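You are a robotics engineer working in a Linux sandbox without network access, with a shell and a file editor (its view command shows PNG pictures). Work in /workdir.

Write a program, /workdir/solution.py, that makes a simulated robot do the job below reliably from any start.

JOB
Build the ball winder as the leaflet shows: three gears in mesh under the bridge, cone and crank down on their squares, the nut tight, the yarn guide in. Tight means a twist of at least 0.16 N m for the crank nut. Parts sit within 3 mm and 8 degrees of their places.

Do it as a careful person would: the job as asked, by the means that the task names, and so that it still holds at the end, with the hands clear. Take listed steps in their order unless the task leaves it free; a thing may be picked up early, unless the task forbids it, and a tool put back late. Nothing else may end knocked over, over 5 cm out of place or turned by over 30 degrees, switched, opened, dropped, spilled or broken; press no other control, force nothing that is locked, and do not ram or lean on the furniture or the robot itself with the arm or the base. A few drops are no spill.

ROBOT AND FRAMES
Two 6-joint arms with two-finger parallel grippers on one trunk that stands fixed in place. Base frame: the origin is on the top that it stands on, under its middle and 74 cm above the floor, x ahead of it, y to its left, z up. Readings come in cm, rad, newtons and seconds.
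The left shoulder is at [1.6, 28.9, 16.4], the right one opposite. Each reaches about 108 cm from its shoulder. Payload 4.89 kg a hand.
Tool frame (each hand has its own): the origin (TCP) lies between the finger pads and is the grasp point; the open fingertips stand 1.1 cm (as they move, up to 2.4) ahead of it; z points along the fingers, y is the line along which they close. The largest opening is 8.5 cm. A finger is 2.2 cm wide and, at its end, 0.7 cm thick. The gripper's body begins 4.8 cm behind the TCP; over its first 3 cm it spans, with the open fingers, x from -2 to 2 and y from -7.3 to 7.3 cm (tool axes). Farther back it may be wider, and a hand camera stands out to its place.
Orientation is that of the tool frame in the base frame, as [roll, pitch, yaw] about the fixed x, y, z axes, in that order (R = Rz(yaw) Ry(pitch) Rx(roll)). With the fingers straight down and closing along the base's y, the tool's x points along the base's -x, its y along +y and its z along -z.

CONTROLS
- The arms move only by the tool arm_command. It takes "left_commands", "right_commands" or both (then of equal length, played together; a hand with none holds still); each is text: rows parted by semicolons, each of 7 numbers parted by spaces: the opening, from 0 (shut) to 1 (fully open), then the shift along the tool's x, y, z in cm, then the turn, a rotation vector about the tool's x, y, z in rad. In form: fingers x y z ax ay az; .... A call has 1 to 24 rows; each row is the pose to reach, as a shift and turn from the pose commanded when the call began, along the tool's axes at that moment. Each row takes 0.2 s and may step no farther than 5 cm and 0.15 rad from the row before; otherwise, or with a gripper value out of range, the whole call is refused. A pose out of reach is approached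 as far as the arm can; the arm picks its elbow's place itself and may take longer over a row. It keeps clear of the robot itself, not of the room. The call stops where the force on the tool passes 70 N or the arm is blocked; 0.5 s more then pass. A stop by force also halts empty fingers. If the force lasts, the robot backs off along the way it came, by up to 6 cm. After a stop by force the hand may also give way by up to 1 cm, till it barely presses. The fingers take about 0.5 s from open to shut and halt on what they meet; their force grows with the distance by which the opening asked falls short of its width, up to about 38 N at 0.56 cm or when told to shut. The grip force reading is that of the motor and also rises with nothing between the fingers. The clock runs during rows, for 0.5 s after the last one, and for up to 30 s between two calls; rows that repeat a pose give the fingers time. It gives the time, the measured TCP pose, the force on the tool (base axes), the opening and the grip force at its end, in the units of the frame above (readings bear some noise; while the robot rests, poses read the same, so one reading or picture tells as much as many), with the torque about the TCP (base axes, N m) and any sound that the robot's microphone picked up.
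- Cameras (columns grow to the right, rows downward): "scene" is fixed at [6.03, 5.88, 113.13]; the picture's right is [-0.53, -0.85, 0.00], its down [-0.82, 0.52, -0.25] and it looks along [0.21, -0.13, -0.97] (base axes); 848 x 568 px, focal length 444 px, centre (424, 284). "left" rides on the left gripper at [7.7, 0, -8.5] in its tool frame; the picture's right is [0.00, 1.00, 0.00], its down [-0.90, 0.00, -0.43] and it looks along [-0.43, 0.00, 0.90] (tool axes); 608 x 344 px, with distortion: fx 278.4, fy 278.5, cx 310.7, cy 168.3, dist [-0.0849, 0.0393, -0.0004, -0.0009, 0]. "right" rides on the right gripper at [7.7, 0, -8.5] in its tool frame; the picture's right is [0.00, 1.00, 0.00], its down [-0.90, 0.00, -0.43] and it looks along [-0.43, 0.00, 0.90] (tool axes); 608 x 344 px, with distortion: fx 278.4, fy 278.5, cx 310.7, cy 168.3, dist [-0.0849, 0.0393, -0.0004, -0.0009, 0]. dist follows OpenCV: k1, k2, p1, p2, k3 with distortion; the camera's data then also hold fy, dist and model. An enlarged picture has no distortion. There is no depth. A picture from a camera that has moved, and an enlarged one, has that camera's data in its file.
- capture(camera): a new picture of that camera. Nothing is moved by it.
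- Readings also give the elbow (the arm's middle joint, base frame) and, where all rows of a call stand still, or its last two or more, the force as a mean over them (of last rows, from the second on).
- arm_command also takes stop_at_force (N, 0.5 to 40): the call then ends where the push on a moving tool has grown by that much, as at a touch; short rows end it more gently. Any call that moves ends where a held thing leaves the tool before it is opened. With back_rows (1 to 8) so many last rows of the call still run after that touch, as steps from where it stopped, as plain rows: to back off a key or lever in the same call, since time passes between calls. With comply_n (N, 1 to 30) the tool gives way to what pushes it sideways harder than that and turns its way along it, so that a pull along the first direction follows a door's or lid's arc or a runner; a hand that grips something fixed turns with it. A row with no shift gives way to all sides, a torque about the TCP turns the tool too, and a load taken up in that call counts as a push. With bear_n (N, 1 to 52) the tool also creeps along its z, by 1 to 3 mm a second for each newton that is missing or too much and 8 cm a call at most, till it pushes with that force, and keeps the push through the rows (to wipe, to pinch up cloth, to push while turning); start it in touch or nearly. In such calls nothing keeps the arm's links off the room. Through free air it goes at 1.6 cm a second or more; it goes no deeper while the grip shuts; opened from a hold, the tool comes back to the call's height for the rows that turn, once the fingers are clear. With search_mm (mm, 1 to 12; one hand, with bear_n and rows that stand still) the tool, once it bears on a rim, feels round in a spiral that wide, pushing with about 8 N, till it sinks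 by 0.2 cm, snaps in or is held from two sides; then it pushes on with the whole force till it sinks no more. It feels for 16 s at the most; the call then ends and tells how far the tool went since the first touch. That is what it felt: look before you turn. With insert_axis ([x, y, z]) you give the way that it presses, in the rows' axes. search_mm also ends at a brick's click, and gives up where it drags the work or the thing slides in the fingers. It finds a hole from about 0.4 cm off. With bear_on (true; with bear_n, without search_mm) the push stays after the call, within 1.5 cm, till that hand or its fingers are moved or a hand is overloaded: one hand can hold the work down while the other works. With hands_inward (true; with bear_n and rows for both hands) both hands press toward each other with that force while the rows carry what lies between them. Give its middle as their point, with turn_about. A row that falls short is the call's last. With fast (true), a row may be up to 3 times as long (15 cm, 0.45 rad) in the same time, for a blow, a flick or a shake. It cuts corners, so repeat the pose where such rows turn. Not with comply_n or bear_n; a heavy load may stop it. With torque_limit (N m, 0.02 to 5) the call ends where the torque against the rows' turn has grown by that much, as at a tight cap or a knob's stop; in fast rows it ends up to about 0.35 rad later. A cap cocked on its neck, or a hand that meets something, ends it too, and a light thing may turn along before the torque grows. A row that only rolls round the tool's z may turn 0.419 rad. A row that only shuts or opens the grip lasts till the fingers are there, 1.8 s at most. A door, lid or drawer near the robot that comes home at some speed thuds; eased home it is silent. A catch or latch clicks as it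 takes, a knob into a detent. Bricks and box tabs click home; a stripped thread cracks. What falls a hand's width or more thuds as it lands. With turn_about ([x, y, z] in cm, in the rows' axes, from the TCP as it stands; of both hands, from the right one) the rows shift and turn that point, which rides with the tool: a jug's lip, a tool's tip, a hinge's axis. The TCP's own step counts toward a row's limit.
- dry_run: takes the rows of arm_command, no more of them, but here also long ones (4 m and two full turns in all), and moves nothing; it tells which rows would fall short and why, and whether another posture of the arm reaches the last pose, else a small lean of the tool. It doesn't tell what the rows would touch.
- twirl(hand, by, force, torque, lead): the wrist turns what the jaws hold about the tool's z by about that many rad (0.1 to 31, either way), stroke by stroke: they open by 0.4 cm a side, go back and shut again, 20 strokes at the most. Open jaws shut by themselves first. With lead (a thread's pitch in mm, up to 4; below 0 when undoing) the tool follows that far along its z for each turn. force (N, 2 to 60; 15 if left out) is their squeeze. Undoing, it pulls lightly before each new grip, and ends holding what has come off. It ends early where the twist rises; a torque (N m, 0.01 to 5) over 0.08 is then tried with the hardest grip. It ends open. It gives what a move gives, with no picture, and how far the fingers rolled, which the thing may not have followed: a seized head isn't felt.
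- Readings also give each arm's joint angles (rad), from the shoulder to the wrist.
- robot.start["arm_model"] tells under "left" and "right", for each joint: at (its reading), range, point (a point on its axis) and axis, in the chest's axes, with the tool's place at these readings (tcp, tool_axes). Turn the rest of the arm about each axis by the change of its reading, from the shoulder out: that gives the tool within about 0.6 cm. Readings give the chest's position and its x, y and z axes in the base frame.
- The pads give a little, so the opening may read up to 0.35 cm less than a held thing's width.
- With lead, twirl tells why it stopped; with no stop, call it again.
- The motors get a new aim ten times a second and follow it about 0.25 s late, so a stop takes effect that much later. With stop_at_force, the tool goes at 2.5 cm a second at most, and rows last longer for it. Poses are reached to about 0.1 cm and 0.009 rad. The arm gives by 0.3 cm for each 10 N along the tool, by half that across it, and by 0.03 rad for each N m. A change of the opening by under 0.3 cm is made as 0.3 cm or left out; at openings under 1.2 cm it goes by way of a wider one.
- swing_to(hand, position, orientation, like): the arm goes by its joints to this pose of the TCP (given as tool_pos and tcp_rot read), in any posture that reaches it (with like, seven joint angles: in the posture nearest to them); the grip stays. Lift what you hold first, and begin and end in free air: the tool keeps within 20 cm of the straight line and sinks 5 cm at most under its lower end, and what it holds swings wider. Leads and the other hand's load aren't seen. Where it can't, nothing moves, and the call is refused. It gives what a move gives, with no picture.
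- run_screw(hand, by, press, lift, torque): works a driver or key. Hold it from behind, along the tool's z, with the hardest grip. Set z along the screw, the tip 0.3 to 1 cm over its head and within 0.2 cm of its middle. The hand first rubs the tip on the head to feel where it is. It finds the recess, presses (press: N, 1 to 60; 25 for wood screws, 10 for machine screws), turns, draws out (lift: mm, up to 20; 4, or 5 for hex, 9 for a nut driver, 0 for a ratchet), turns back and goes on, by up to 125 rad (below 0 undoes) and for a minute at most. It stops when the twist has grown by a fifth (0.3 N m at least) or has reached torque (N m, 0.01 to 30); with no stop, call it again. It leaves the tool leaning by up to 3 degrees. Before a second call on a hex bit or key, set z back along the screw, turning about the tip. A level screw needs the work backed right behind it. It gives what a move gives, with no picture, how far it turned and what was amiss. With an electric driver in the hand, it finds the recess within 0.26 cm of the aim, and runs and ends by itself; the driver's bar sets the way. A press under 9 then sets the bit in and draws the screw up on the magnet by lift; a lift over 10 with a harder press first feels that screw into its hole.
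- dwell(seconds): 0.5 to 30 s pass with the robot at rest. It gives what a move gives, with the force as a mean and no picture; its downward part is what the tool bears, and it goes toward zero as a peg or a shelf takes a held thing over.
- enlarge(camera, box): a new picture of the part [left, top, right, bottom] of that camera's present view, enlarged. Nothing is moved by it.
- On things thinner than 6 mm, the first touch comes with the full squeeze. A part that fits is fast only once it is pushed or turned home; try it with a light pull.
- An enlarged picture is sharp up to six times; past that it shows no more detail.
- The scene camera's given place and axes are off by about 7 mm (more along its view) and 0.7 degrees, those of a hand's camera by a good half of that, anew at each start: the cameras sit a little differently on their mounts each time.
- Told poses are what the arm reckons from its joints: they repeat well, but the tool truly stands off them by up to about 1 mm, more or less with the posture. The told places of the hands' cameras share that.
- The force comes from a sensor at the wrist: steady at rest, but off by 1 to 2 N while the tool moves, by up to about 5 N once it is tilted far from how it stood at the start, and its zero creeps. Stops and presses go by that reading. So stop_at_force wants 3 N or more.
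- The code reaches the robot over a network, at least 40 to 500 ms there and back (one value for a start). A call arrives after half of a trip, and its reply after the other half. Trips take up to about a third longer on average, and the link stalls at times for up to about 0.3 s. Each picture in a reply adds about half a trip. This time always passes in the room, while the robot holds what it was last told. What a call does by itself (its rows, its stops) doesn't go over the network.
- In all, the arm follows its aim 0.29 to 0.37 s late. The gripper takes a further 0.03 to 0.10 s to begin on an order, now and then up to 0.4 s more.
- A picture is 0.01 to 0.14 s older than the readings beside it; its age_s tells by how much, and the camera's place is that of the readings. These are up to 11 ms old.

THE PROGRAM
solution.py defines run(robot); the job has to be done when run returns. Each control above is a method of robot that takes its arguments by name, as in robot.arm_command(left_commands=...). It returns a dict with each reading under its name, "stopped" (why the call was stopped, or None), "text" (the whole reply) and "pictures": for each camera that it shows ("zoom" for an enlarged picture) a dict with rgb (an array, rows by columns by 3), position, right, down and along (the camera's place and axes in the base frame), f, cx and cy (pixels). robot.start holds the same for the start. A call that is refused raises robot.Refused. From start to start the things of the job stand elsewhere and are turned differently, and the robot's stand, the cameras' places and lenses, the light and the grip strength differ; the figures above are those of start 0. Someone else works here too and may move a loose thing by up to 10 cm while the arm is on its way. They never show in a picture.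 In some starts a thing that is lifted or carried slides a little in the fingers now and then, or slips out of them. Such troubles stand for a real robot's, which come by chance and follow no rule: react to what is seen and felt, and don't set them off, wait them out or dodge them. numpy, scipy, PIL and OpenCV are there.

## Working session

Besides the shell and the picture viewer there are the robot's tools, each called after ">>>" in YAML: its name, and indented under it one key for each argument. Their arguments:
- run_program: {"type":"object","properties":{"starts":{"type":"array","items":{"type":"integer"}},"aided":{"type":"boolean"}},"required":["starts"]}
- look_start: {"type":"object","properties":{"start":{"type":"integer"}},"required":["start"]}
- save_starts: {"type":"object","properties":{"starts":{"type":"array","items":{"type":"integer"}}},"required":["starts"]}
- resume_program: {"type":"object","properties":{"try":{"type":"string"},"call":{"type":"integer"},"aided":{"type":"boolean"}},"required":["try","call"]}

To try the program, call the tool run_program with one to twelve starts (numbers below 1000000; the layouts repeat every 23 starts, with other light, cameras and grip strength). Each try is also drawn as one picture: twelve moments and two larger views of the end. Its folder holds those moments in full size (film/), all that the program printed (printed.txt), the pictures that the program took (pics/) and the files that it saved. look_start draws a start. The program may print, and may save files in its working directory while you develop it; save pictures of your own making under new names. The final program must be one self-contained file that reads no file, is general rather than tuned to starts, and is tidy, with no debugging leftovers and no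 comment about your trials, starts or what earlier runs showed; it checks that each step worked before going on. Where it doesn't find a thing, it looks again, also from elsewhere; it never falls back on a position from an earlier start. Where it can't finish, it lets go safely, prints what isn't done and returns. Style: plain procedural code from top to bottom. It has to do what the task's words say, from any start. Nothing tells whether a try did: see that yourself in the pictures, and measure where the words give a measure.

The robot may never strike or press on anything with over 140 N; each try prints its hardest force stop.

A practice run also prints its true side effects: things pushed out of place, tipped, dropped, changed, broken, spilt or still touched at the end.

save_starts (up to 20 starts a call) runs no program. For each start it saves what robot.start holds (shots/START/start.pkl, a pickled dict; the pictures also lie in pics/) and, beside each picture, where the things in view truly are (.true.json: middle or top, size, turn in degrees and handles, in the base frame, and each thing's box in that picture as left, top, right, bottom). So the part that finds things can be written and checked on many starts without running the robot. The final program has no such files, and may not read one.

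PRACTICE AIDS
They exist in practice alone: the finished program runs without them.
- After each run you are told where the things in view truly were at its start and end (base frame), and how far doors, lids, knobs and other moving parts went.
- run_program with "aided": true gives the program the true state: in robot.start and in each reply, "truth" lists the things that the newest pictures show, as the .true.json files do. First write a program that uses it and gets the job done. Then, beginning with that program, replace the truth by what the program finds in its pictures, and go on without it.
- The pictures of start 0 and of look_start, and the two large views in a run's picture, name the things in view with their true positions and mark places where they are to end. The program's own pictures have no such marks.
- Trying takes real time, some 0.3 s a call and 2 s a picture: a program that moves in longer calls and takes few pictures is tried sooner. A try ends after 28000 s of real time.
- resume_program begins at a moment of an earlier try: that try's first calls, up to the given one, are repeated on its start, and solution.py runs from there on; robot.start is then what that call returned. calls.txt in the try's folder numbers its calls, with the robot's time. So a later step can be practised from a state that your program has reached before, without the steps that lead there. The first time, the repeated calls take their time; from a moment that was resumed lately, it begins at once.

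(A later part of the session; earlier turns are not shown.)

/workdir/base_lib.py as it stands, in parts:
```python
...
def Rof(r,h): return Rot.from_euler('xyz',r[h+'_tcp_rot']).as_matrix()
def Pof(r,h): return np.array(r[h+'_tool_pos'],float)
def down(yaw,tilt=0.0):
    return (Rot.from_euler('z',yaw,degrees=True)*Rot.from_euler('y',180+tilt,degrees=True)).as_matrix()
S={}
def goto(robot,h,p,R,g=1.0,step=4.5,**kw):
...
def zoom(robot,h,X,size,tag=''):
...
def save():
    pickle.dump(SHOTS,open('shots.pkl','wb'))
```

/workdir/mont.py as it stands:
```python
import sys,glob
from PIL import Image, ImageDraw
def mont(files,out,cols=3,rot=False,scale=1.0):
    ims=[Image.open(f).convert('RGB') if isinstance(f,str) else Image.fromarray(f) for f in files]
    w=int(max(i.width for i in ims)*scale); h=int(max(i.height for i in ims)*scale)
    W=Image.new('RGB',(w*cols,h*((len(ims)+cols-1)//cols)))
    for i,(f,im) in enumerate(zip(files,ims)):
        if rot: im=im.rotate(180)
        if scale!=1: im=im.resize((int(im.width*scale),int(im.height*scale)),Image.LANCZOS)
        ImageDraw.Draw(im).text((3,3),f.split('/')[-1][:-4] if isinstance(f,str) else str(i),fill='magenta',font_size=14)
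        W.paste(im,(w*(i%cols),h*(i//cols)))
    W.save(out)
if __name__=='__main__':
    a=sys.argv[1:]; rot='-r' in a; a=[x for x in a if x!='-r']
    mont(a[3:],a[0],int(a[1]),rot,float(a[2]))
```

View /workdir/v/a.png

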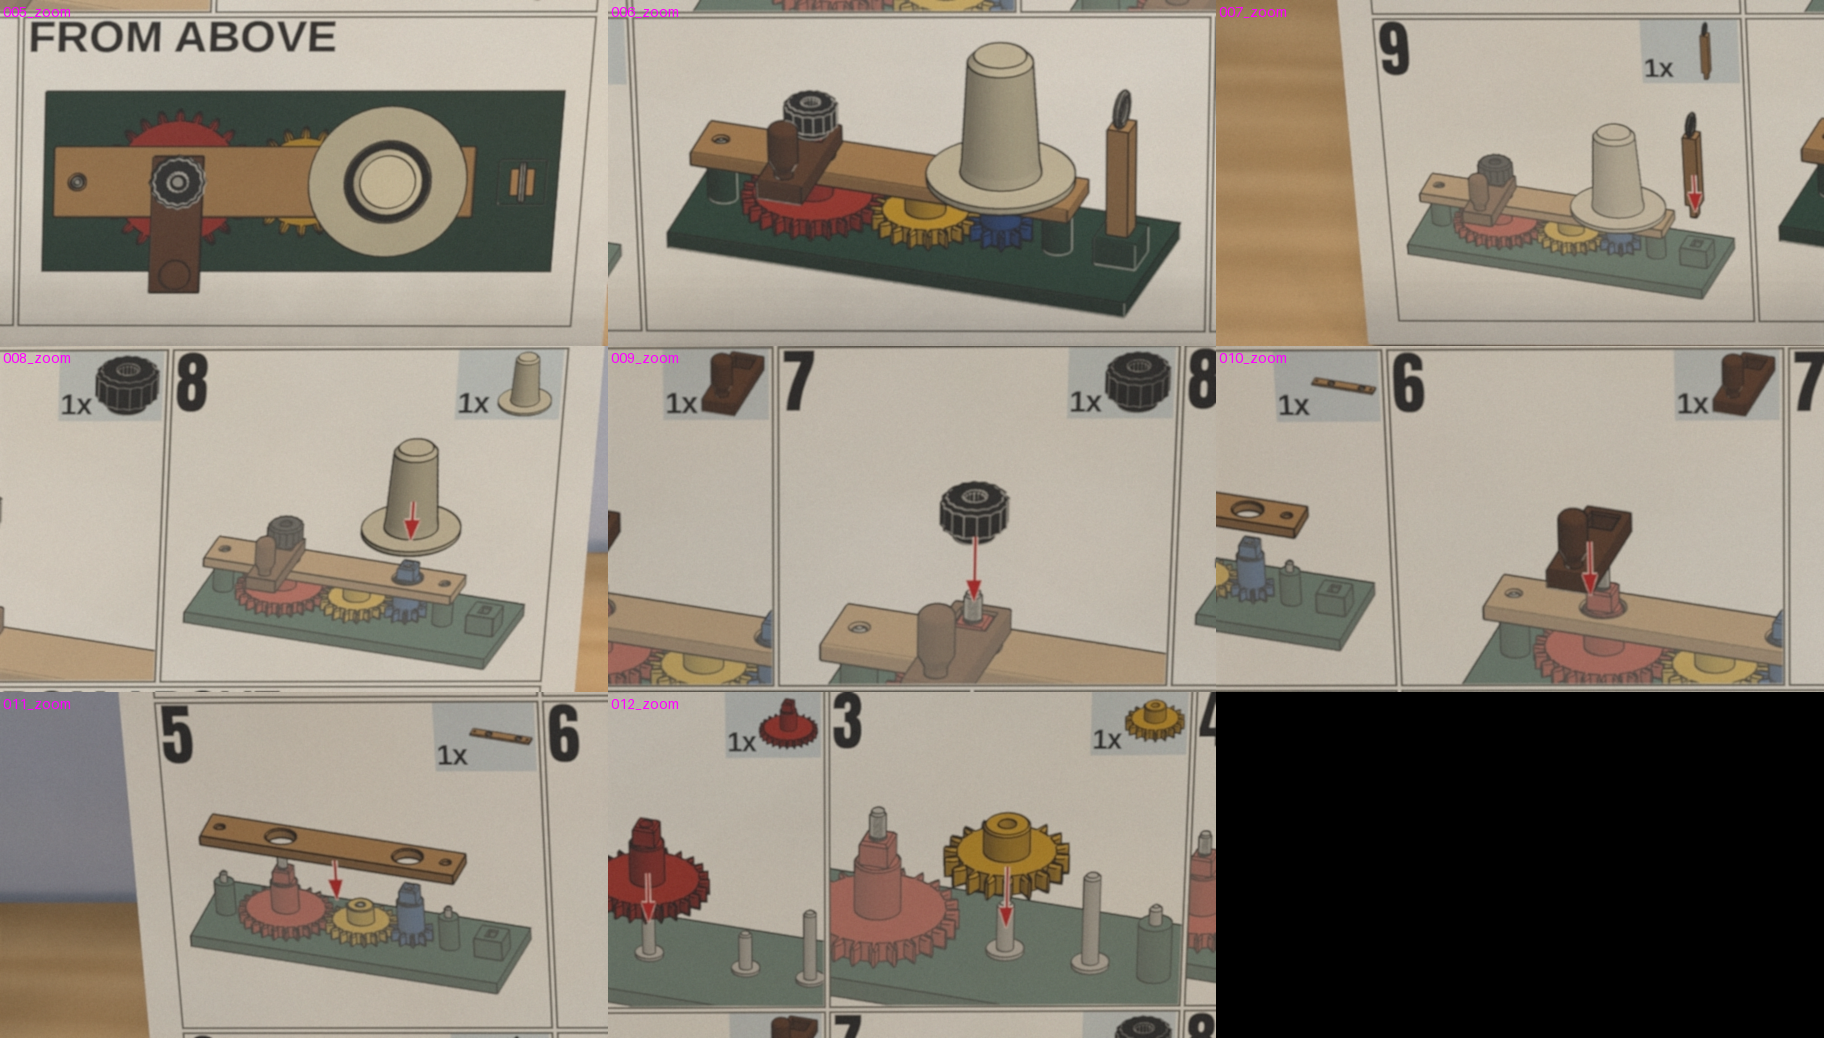

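View /workdir/v/b.png

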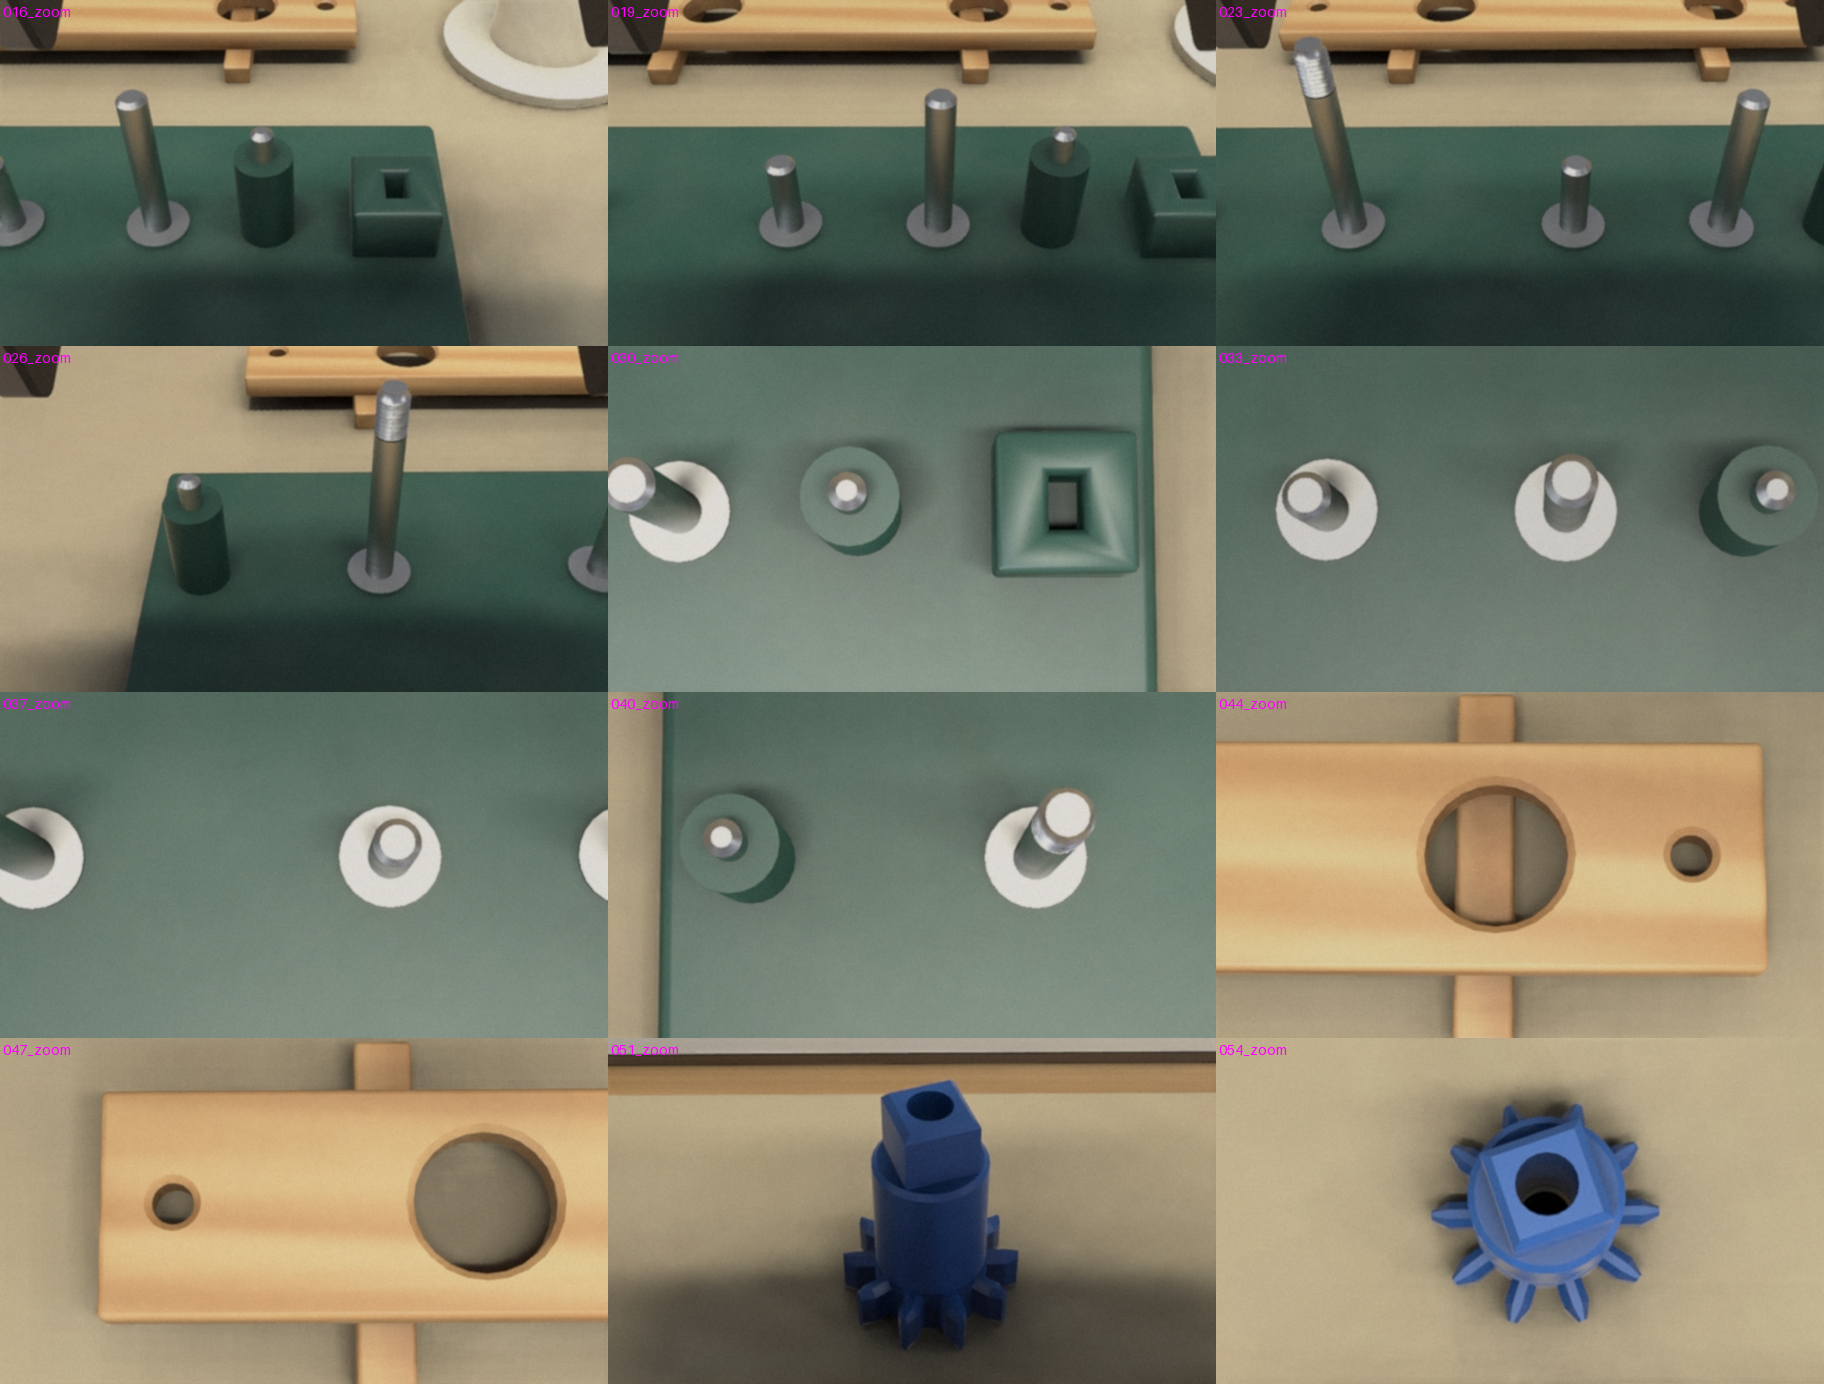

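View /workdir/v/c.png

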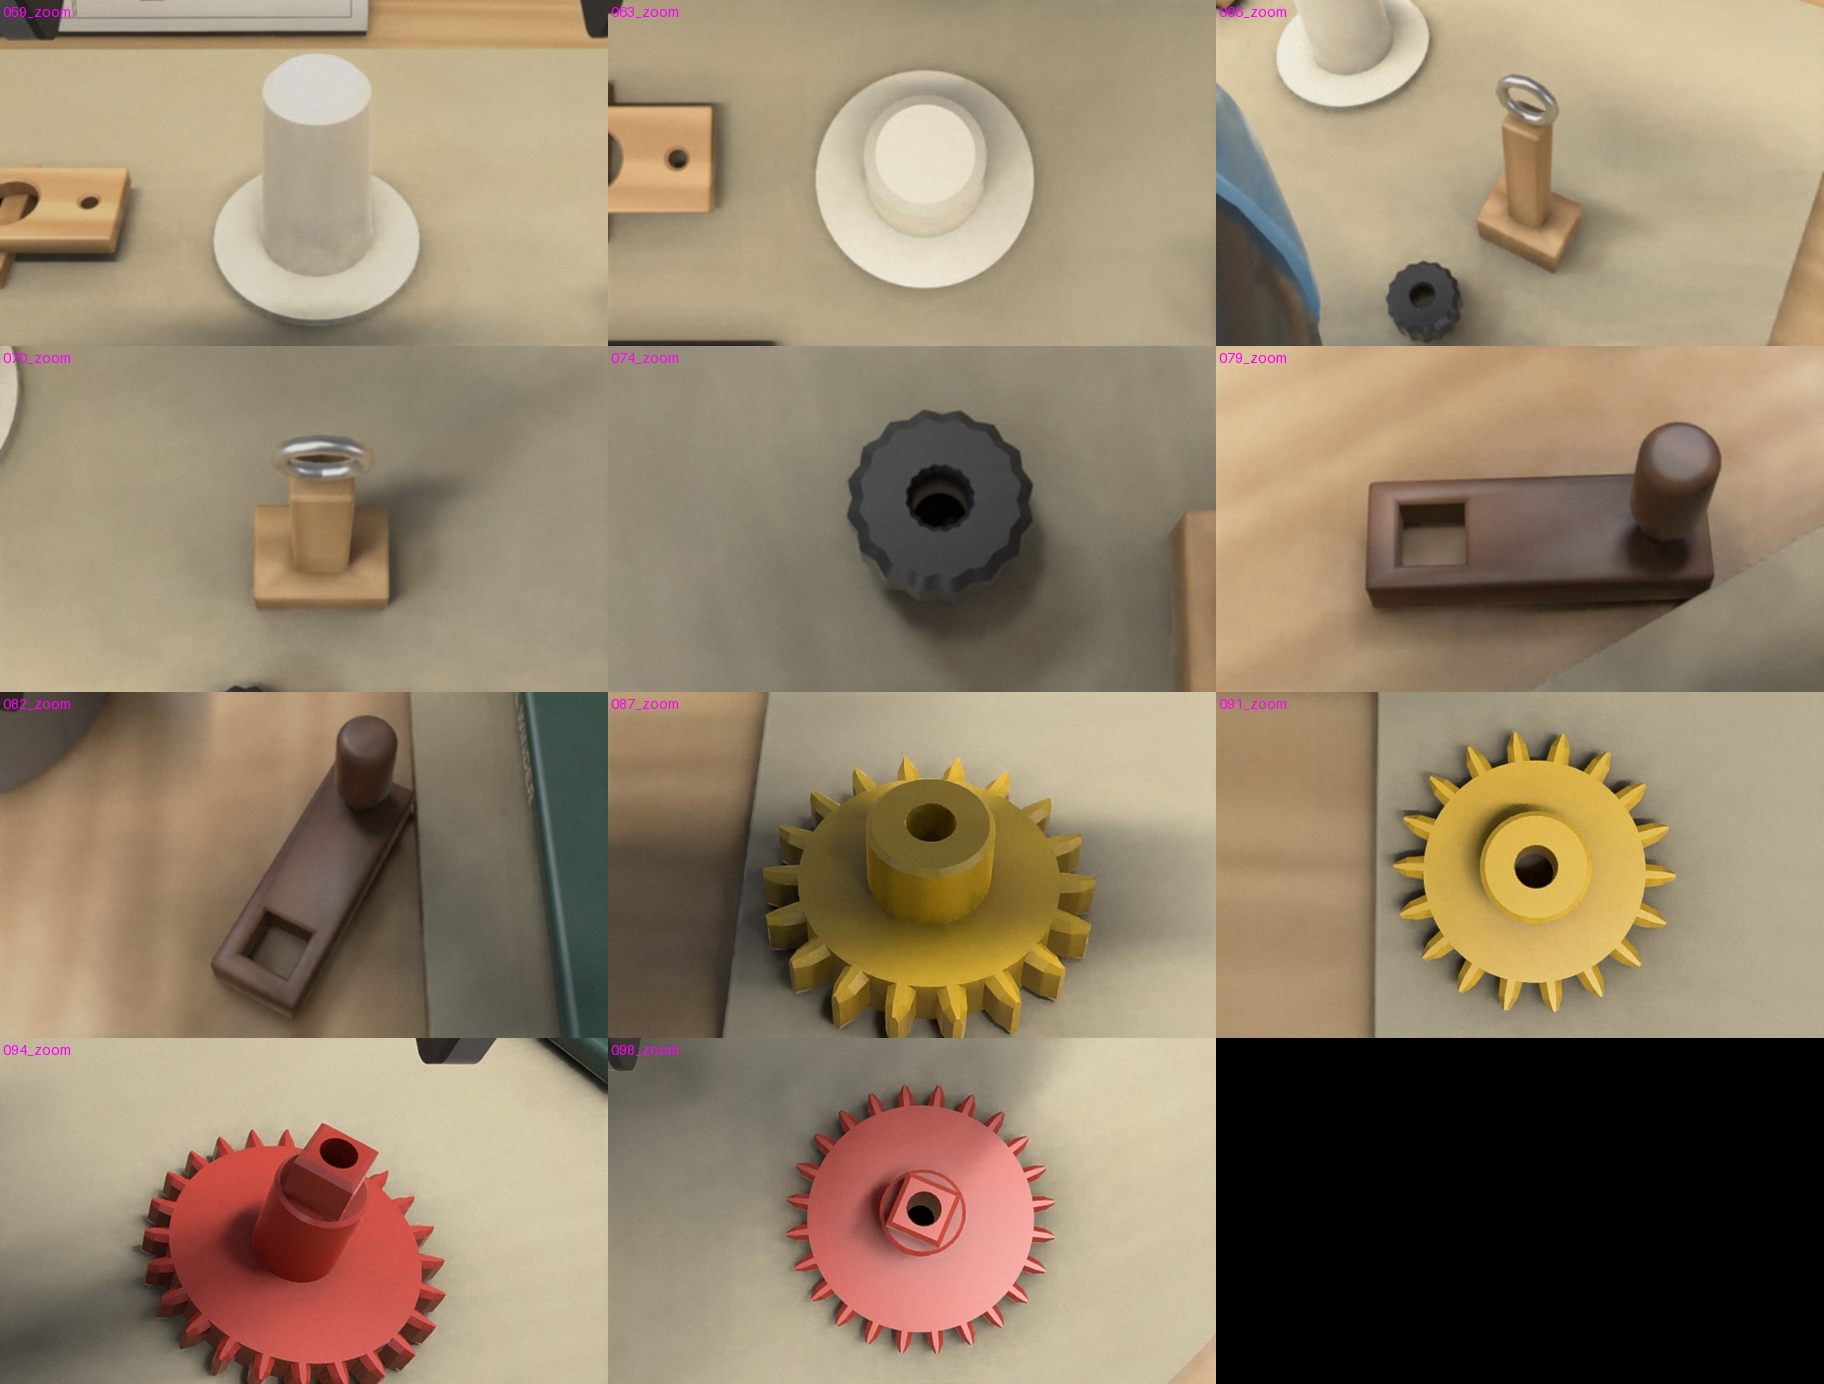

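```bash
cd /workdir; cat > e3.py <<'E'
def dry(robot,h,poses):
    r=S['r']; p0,R0=Pof(r,h),Rof(r,h)
    rows=[]
    for p,R,g in poses:
        d=R0.T@(np.array(p,float)-p0); w=Rot.from_matrix(R0.T@R).as_rotvec()
        rows.append(' '.join('%.4f'%v for v in [g,*d,*w]))
    t=time.time()
    try: return robot.dry_run(**{h+'_commands':';'.join(rows)})['text']
    except robot.Refused as e: return 'REF '+str(e)
def lean(yaw,az,a):
    ax=np.array([-np.sin(np.radians(az)),np.cos(np.radians(az)),0])
    return Rot.from_rotvec(ax*np.radians(a)).as_matrix()@down(yaw)
def run(robot):
    S['r']=robot.start
    goto(robot,'left',[50,35,40],down(0))
    goto(robot,'right',[40,-25,25],down(0))
    t=time.time()
    for P in [(18.6,-40.2),(15.3,-30.1),(12.5,-23.6),(10.7,-24.3),(22.7,-41),(24,-31),(28.7,-34),(28.7,-29),(30,-42.6),(10,-5.6),(13,-17)]:
        az=np.degrees(np.arctan2(P[1]+42,P[0]-6))
        for a,yaw in [(0,az),(0,az+90),(0,az-150),(20,az),(35,az),(20,az-150),(35,az-150)]:
            R=lean(yaw,az,a); p=np.array([*P,3.0])
            print('R',P,a,round(yaw-az),dry(robot,'right',[(p-R[:,2]*10+[0,0,5],R,0.5),(p,R,0.5)]))
    print(time.time()-t)
    goto(robot,'right',[50,-38,42],down(0))
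    goto(robot,'left',[35,0,22],down(-45))
    for P in [(18.6,-40.2),(15.3,-30.1),(12.5,-23.6),(10.7,-24.3),(22.7,-41),(24,-31),(30,-42.6),(10,-5.6),(13,-17)]:
        for yaw in [-160,-90,0]:
            R=down(yaw); p=np.array([*P,3.0])
            print('L',P,yaw,dry(robot,'left',[(p+[10,0,12],R,0.5),(p+[0,0,3],R,0.5),(p,R,0.5)]))
    # the left gripper seen by the right camera
    goto(robot,'left',[35,14,25],down(90))
    Rr=(Rot.from_euler('z',90,degrees=True)*Rot.from_euler('y',180-55,degrees=True)).as_matrix()
    goto(robot,'right',[35,-14,28],Rr); S['r']=robot.dwell(seconds=0.5)
    print(S['r']['text'])
    for g in (1.0,0.6,0.33,0.0):
        goto(robot,'left',[35,14,25],down(90),g); S['r']=robot.dwell(seconds=1)
        p=zoom(robot,'right',[35,14,30],20,'grip'); p['other']=(Pof(S['r'],'left'),Rof(S['r'],'left'),S['r']['left_width'])
    goto(robot,'left',[35,14,25],down(0),0.33); S['r']=robot.dwell(seconds=1)
    p=zoom(robot,'right',[33,14,32],24,'grip'); p['other']=(Pof(S['r'],'left'),Rof(S['r'],'left'),S['r']['left_width'])
    save()
E
cat base_lib.py e3.py > solution.py
```

```text
(no output)
```

>>> run_program:
  starts: [1]
  aided: true

```text
start 1: the program ran to its end; ended at 53 s after 126 calls; force stops 0; side effects: none; picture: runs/006_start1/film.png
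truly, at the start (base frame, cm): large gear middle [23.3, 23.1, 3.3], turned -158.0 degrees; idler gear middle [34.2, 34.5, 2.1], turned -52.0 degrees; small gear middle [40.3, 3.4, 3.3], turned -161.0 degrees; gear bridge middle [34.2, -3.0, 2.2], turned -90.0 degrees; winding cone middle [33.6, -21.2, 4.9], turned -78.0 degrees; winder crank middle [11.8, -7.8, 2.2], turned 62.0 degrees; yarn guide middle [28.7, -34.0, 6.5], turned -90.0 degrees; crank nut middle [23.7, -32.0, 1.9], turned 77.0 degrees; ball winder leaflet middle [58.5, -3.0, 13.3], turned -90.0 degrees; winder project board middle [30.7, -3.0, 1.4], turned -90.0 degrees
truly, at the end (base frame, cm): large gear middle [23.3, 23.1, 3.3], turned -158.0 degrees; idler gear middle [34.2, 34.5, 2.1], turned -52.0 degrees; small gear middle [40.3, 3.4, 3.3], turned -161.0 degrees; gear bridge middle [34.2, -3.0, 2.2], turned -90.0 degrees; winding cone middle [33.6, -21.2, 4.9], turned -78.0 degrees; winder crank middle [11.8, -7.8, 2.2], turned 62.0 degrees; yarn guide middle [28.7, -34.0, 6.5], turned -90.0 degrees; crank nut middle [23.7, -32.0, 1.9], turned 77.0 degrees; winder project board middle [30.7, -3.0, 1.4], turned -90.0 degrees; winder base middle [22.7, -3.0, 4.7], turned -90.0 degrees; ball winder leaflet middle [58.5, -3.0, 13.3], turned -90.0 degrees
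arm; short by 0.4 cm and 0.0 rad; another posture of the arm reaches the last pose)
L (24, -31) 0 left hand would fall short: row 2, 3 (row 2: the arm would meet the other arm; short by 3.5 cm and 0.0 rad; no clear posture reaches the last pose from here; it does with the tool turned by [-0.367, 0.367, 0.0] rad about the base axes)
L (30, -42.6) -160 left hand would fall short: row 1 (row 1: joint 3 at its end (1 is at the shoulder); short by 1.8 cm and 0.07 rad; another posture of the arm reaches the last pose)
L (30, -42.6) -90 left hand would fall short: row 1 (row 1: joint 3 at its end (1 is at the shoulder); short by 1.7 cm and 0.035 rad; another posture of the arm reaches the last pose)
L (30, -42.6) 0 left hand would fall short: row 1 (row 1: joint 3 at its end (1 is at the shoulder); short by 1.7 cm and 0.035 rad; another posture of the arm reaches the last pose)
L (10, -5.6) -160 every row is in reach
L (10, -5.6) -90 every row is in reach
L (10, -5.6) 0 every row is in reach
L (13, -17) -160 left hand would fall short: row 2, 3 (row 2: the arm would meet the other arm; short by 3.4 cm and 0.0 rad; no clear posture reaches the last pose from here; it does with the tool turned by [-0.244, -0.087, 0.0] rad about the base axes)
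L (13, -17) -90 left hand would fall short: row 2, 3 (row 2: the arm would meet the other arm; short by 3.9 cm and 0.0 rad; no clear posture reaches the last pose from here; it does with the tool turned by [0.0, 0.262, 0.0] rad about the base axes)
L (13, -17) 0 left hand would fall short: row 2, 3 (row 2: the arm would meet the other arm; short by 5.9 cm and 0.0 rad; no clear posture reaches the last pose from here; it does with the tool turned by [-0.262, 0.0, 0.0] rad about the base axes)
time: 34.7
left_tool_pos: [35.05, 14.02, 24.96]
left_tcp_rot: [-3.138, 0.0, -1.572]
left_ft_force: [0.1, -0.7, 0.0]
left_mean force: [0.1, -0.93, 0.08]
left_moment: [0.1, -0.01, 0.0]
left_width: 8.51
left_grasp_force: 0.2
left_joint angles: [0.429, -0.244, 0.0, 2.033, 1.792, 1.573, 1.998]
left_elbow: [-3.61, 45.6, 57.6]
right_tool_pos: [34.94, -13.96, 28.01]
right_tcp_rot: [3.14, 0.956, -1.571]
right_ft_force: [-0.6, 1.5, 2.5]
right_mean force: [-0.6, 1.43, 2.32]
right_moment: [-0.45, 0.0, -0.03]
right_width: 8.51
right_grasp_force: 0.0
right_joint angles: [-0.185, -0.513, 0.0, 2.314, 1.545, 0.637, -1.885]
right_elbow: [-14.4, -37.5, 53.39]
chest position: [-0.0, 0.01, 16.41]
chest axes: [[1.0, 0.0, 0.0], [0.0, 1.0, 0.0], [0.0, 0.0, 1.0]]
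```

```bash
cd /workdir; sed -e 's/hand would fall short//; s/the arm would meet//; s/no clear posture reaches the last pose from here/NONE/' runs/006*/printed.txt | cut -c1-250; python3 mont.py -r v/a.png 3 1 runs/006*/pics/*zoom.png
```

```text
R (18.6, -40.2) 0 0 right : row 1, 2 (row 1:  the robot's body; short by 5.9 cm and 0.017 rad; NONE; it does with the tool turned by [-0.07, 0.524, 0.0] rad about the base axes)
R (18.6, -40.2) 0 90 right : row 1, 2 (row 1:  the robot's body; short by 7.4 cm and 0.471 rad; NONE)
R (18.6, -40.2) 0 -150 right : row 1, 2 (row 1:  the robot's body; short by 7.3 cm and 0.663 rad; NONE; it does with the tool turned by [-0.524, 0.07, 0.0] rad about the base axes)
R (18.6, -40.2) 20 0 right : row 2 (row 2:  the robot's body; short by 11.4 cm and 0.0 rad; NONE; it does with the tool turned by [-0.192, 0.157, 0.07] rad about the base axes)
R (18.6, -40.2) 35 0 every row is in reach
R (18.6, -40.2) 20 -150 right : row 2 (row 2:  the robot's body; short by 14.2 cm and 0.0 rad; NONE; it does with the tool turned by [-0.157, 0.209, 0.052] rad about the base axes)
R (18.6, -40.2) 35 -150 every row is in reach
R (15.3, -30.1) 0 0 right : row 1, 2 (row 1:  the robot's body; short by 4.5 cm and 0.157 rad; NONE; it does with the tool turned by [-0.524, -0.07, 0.0] rad about the base axes)
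R (15.3, -30.1) 0 90 right : row 1, 2 (row 1:  the robot's body; short by 5.1 cm and 0.471 rad; NONE)
R (15.3, -30.1) 0 -150 right : row 1, 2 (row 1:  the robot's body; short by 5.4 cm and 0.349 rad; NONE; it does with the tool turned by [-0.419, -0.314, 0.0] rad about the base axes)
R (15.3, -30.1) 20 0 every row is in reach
R (15.3, -30.1) 35 0 every row is in reach
R (15.3, -30.1) 20 -150 right : row 2 (row 2:  the robot's body; short by 8.8 cm and 0.0 rad; another posture of the arm reaches the last pose)
R (15.3, -30.1) 35 -150 every row is in reach
R (12.5, -23.6) 0 0 right : row 2 (row 2:  the robot's body; short by 6.0 cm and 0.0 rad; another posture of the arm reaches the last pose)
R (12.5, -23.6) 0 90 right : row 2 (row 2:  the robot's body; short by 4.2 cm and 0.0 rad; another posture of the arm reaches the last pose)
R (12.5, -23.6) 0 -150 right : row 1, 2 (row 1:  the robot's body; short by 0.8 cm and 0.035 rad; NONE; it does with the tool turned by [0.052, -0.262, 0.0] rad about the base axes)
R (12.5, -23.6) 20 0 every row is in reach
R (12.5, -23.6) 35 0 every row is in reach
R (12.5, -23.6) 20 -150 every row is in reach
R (12.5, -23.6) 35 -150 every row is in reach
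R (10.7, -24.3) 0 0 right : row 1, 2 (row 1:  the robot's body; short by 1.7 cm and 0.07 rad; NONE; it does with the tool turned by [-0.07, -0.262, 0.0] rad about the base axes)
R (10.7, -24.3) 0 90 right : row 1, 2 (row 1:  the robot's body; short by 1.4 cm and 0.14 rad; NONE; it does with the tool turned by [-0.07, -0.262, 0.0] rad about the base axes)
R (10.7, -24.3) 0 -150 right : row 1, 2 (row 1:  the robot's body; short by 4.0 cm and 0.175 rad; NONE; it does with the tool turned by [-0.122, -0.227, 0.0] rad about the base axes)
R (10.7, -24.3) 20 0 every row is in reach
R (10.7, -24.3) 35 0 every row is in reach
R (10.7, -24.3) 20 -150 every row is in reach
R (10.7, -24.3) 35 -150 every row is in reach
R (22.7, -41) 0 0 right : row 1, 2 (row 1:  the robot's body; short by 2.3 cm and 0.0 rad; NONE; it does with the tool turned by [-0.384, 0.349, 0.0] rad about the base axes)
R (22.7, -41) 0 90 right : row 1, 2 (row 1:  the robot's body; short by 3.1 cm and 0.192 rad; NONE; it does with the tool turned by [-0.384, 0.349, 0.0] rad about the base axes)
R (22.7, -41) 0 -150 right : row 1, 2 (row 1:  the robot's body; short by 3.5 cm and 0.367 rad; NONE; it does with the tool turned by [-0.262, 0.052, 0.0] rad about the base axes)
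R (22.7, -41) 20 0 every row is in reach
R (22.7, -41) 35 0 every row is in reach
R (22.7, -41) 20 -150 every row is in reach
R (22.7, -41) 35 -150 every row is in reach
R (24, -31) 0 0 right : row 2 (row 2:  the robot's body; short by 3.4 cm and 0.0 rad; NONE; it does with the tool turned by [-0.262, 0.052, 0.0] rad about the base axes)
R (24, -31) 0 90 right : row 2 (row 2:  the robot's body; short by 3.4 cm and 0.0 rad; NONE; it does with the tool turned by [-0.052, -0.262, 0.0] rad about the base axes)
R (24, -31) 0 -150 right : row 2 (row 2:  the robot's body; short by 10.0 cm and 0.0 rad; NONE; it does with the tool turned by [0.122, 0.227, 0.0] rad about the base axes)
R (24, -31) 20 0 every row is in reach
R (24, -31) 35 0 every row is in reach
R (24, -31) 20 -150 every row is in reach
R (24, -31) 35 -150 every row is in reach
R (28.7, -34) 0 0 right : row 2 (row 2:  the robot's body; short by 0.7 cm and 0.0 rad; NONE; it does with the tool turned by [-0.244, 0.105, 0.0] rad about the base axes)
R (28.7, -34) 0 90 right : row 2 (row 2:  the robot's body; short by 0.7 cm and 0.0 rad; NONE; it does with the tool turned by [0.087, -0.244, 0.0] rad about the base axes)
R (28.7, -34) 0 -150 right : row 2 (row 2:  the robot's body; short by 0.7 cm and 0.0 rad; NONE; it does with the tool turned by [0.175, 0.192, 0.0] rad about the base axes)
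R (28.7, -34) 20 0 every row is in reach
R (28.7, -34) 35 0 every row is in reach
R (28.7, -34) 20 -150 every row is in reach
R (28.7, -34) 35 -150 every row is in reach
R (28.7, -29) 0 0 every row is in reach
R (28.7, -29) 0 90 every row is in reach
R (28.7, -29) 0 -150 every row is in reach
R (28.7, -29) 20 0 every row is in reach
R (28.7, -29) 35 0 every row is in reach
R (28.7, -29) 20 -150 every row is in reach
R (28.7, -29) 35 -150 every row is in reach
R (30, -42.6) 0 0 right : row 2 (row 2:  the robot's body; short by 0.8 cm and 0.0 rad; NONE; it does with the tool turned by [-0.175, 0.192, 0.0] rad about the base axes)
R (30, -42.6) 0 90 right : row 2 (row 2:  the robot's body; short by 0.8 cm and 0.0 rad; NONE; it does with the tool turned by [0.0, -0.262, 0.0] rad about the base axes)
R (30, -42.6) 0 -150 right : row 2 (row 2:  the robot's body; short by 0.8 cm and 0.0 rad; NONE; it does with the tool turned by [0.227, 0.122, 0.0] rad about the base axes)
R (30, -42.6) 20 0 every row is in reach
R (30, -42.6) 35 0 every row is in reach
R (30, -42.6) 20 -150 every row is in reach
R (30, -42.6) 35 -150 every row is in reach
R (10, -5.6) 0 0 every row is in reach
R (10, -5.6) 0 90 every row is in reach
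R (10, -5.6) 0 -150 every row is in reach
R (10, -5.6) 20 0 every row is in reach
R (10, -5.6) 35 0 right : row 2 (row 2:  the robot's body; short by 4.2 cm and 0.0 rad; NONE; it does with the tool turned by [-0.175, 0.175, -0.105] rad about the base axes)
R (10, -5.6) 20 -150 every row is in reach
R (10, -5.6) 35 -150 every row is in reach
R (13, -17) 0 0 every row is in reach
R (13, -17) 0 90 every row is in reach
R (13, -17) 0 -150 every row is in reach
R (13, -17) 20 0 every row is in reach
R (13, -17) 35 0 every row is in reach
R (13, -17) 20 -150 every row is in reach
R (13, -17) 35 -150 every row is in reach
34.52321147918701
L (18.6, -40.2) -160 left : row 2, 3 (row 2:  the other arm; short by 2.1 cm and 0.0 rad; NONE; it does with the tool turned by [-0.087, 0.244, 0.0] rad about the base axes)
L (18.6, -40.2) -90 left : row 2, 3 (row 2:  the other arm; short by 4.3 cm and 0.0 rad; NONE)
L (18.6, -40.2) 0 left : row 2, 3 (row 2:  the other arm; short by 7.0 cm and 0.0 rad; NONE; it does with the tool turned by [0.0, 0.524, 0.0] rad about the base axes)
L (15.3, -30.1) -160 left : row 2, 3 (row 2:  the other arm; short by 9.0 cm and 0.0 rad; NONE)
L (15.3, -30.1) -90 left : row 2, 3 (row 2:  the other arm; short by 12.5 cm and 0.0 rad; NONE)
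L (15.3, -30.1) 0 left : row 2, 3 (row 2:  the other arm; short by 13.0 cm and 0.0 rad; NONE)
L (12.5, -23.6) -160 left : row 2, 3 (row 2:  the other arm; short by 11.3 cm and 0.0 rad; NONE)
L (12.5, -23.6) -90 left : row 1, 2, 3 (row 1:  the other arm; short by 1.1 cm and 0.035 rad; NONE)
L (12.5, -23.6) 0 left : row 1, 2, 3 (row 1:  the other arm; short by 1.4 cm and 0.035 rad; NONE)
L (10.7, -24.3) -160 left : row 2, 3 (row 2:  the other arm; short by 13.6 cm and 0.017 rad; NONE)
L (10.7, -24.3) -90 left : row 1, 2, 3 (row 1:  the other arm; short by 3.5 cm and 0.087 rad; NONE)
L (10.7, -24.3) 0 left : row 1, 2, 3 (row 1:  the other arm; short by 3.0 cm and 0.087 rad; NONE)
L (22.7, -41) -160 left : row 3 (row 3:  the other arm; short by 0.8 cm and 0.0 rad; NONE; it does with the tool turned by [-0.244, 0.105, 0.0] rad about the base axes)
L (22.7, -41) -90 left : row 3 (row 3:  the robot's body; short by 1.3 cm and 0.0 rad; NONE; it does with the tool turned by [0.0, 0.262, 0.0] rad about the base axes)
L (22.7, -41) 0 left : row 2, 3 (row 2:  the other arm; short by 2.2 cm and 0.0 rad; NONE; it does with the tool turned by [-0.192, 0.192, 0.0] rad about the base axes)
L (24, -31) -160 every row is in reach
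L (24, -31) -90 left : row 2 (row 2:  the other arm; short by 0.4 cm and 0.0 rad; another posture of the arm reaches the last pose)
L (24, -31) 0 left : row 2, 3 (row 2:  the other arm; short by 3.5 cm and 0.0 rad; NONE; it does with the tool turned by [-0.367, 0.367, 0.0] rad about the base axes)
L (30, -42.6) -160 left : row 1 (row 1: joint 3 at its end (1 is at the shoulder); short by 1.8 cm and 0.07 rad; another posture of the arm reaches the last pose)
L (30, -42.6) -90 left : row 1 (row 1: joint 3 at its end (1 is at the shoulder); short by 1.7 cm and 0.035 rad; another posture of the arm reaches the last pose)
L (30, -42.6) 0 left : row 1 (row 1: joint 3 at its end (1 is at the shoulder); short by 1.7 cm and 0.035 rad; another posture of the arm reaches the last pose)
L (10, -5.6) -160 every row is in reach
L (10, -5.6) -90 every row is in reach
L (10, -5.6) 0 every row is in reach
L (13, -17) -160 left : row 2, 3 (row 2:  the other arm; short by 3.4 cm and 0.0 rad; NONE; it does with the tool turned by [-0.244, -0.087, 0.0] rad about the base axes)
L (13, -17) -90 left : row 2, 3 (row 2:  the other arm; short by 3.9 cm and 0.0 rad; NONE; it does with the tool turned by [0.0, 0.262, 0.0] rad about the base axes)
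L (13, -17) 0 left : row 2, 3 (row 2:  the other arm; short by 5.9 cm and 0.0 rad; NONE; it does with the tool turned by [-0.262, 0.0, 0.0] rad about the base axes)
time: 34.7
left_tool_pos: [35.05, 14.02, 24.96]
left_tcp_rot: [-3.138, 0.0, -1.572]
left_ft_force: [0.1, -0.7, 0.0]
left_mean force: [0.1, -0.93, 0.08]
left_moment: [0.1, -0.01, 0.0]
left_width: 8.51
left_grasp_force: 0.2
left_joint angles: [0.429, -0.244, 0.0, 2.033, 1.792, 1.573, 1.998]
left_elbow: [-3.61, 45.6, 57.6]
right_tool_pos: [34.94, -13.96, 28.01]
right_tcp_rot: [3.14, 0.956, -1.571]
right_ft_force: [-0.6, 1.5, 2.5]
right_mean force: [-0.6, 1.43, 2.32]
right_moment: [-0.45, 0.0, -0.03]
right_width: 8.51
right_grasp_force: 0.0
right_joint angles: [-0.185, -0.513, 0.0, 2.314, 1.545, 0.637, -1.885]
right_elbow: [-14.4, -37.5, 53.39]
chest position: [-0.0, 0.01, 16.41]
chest axes: [[1.0, 0.0, 0.0], [0.0, 1.0, 0.0], [0.0, 0.0, 1.0]]
```

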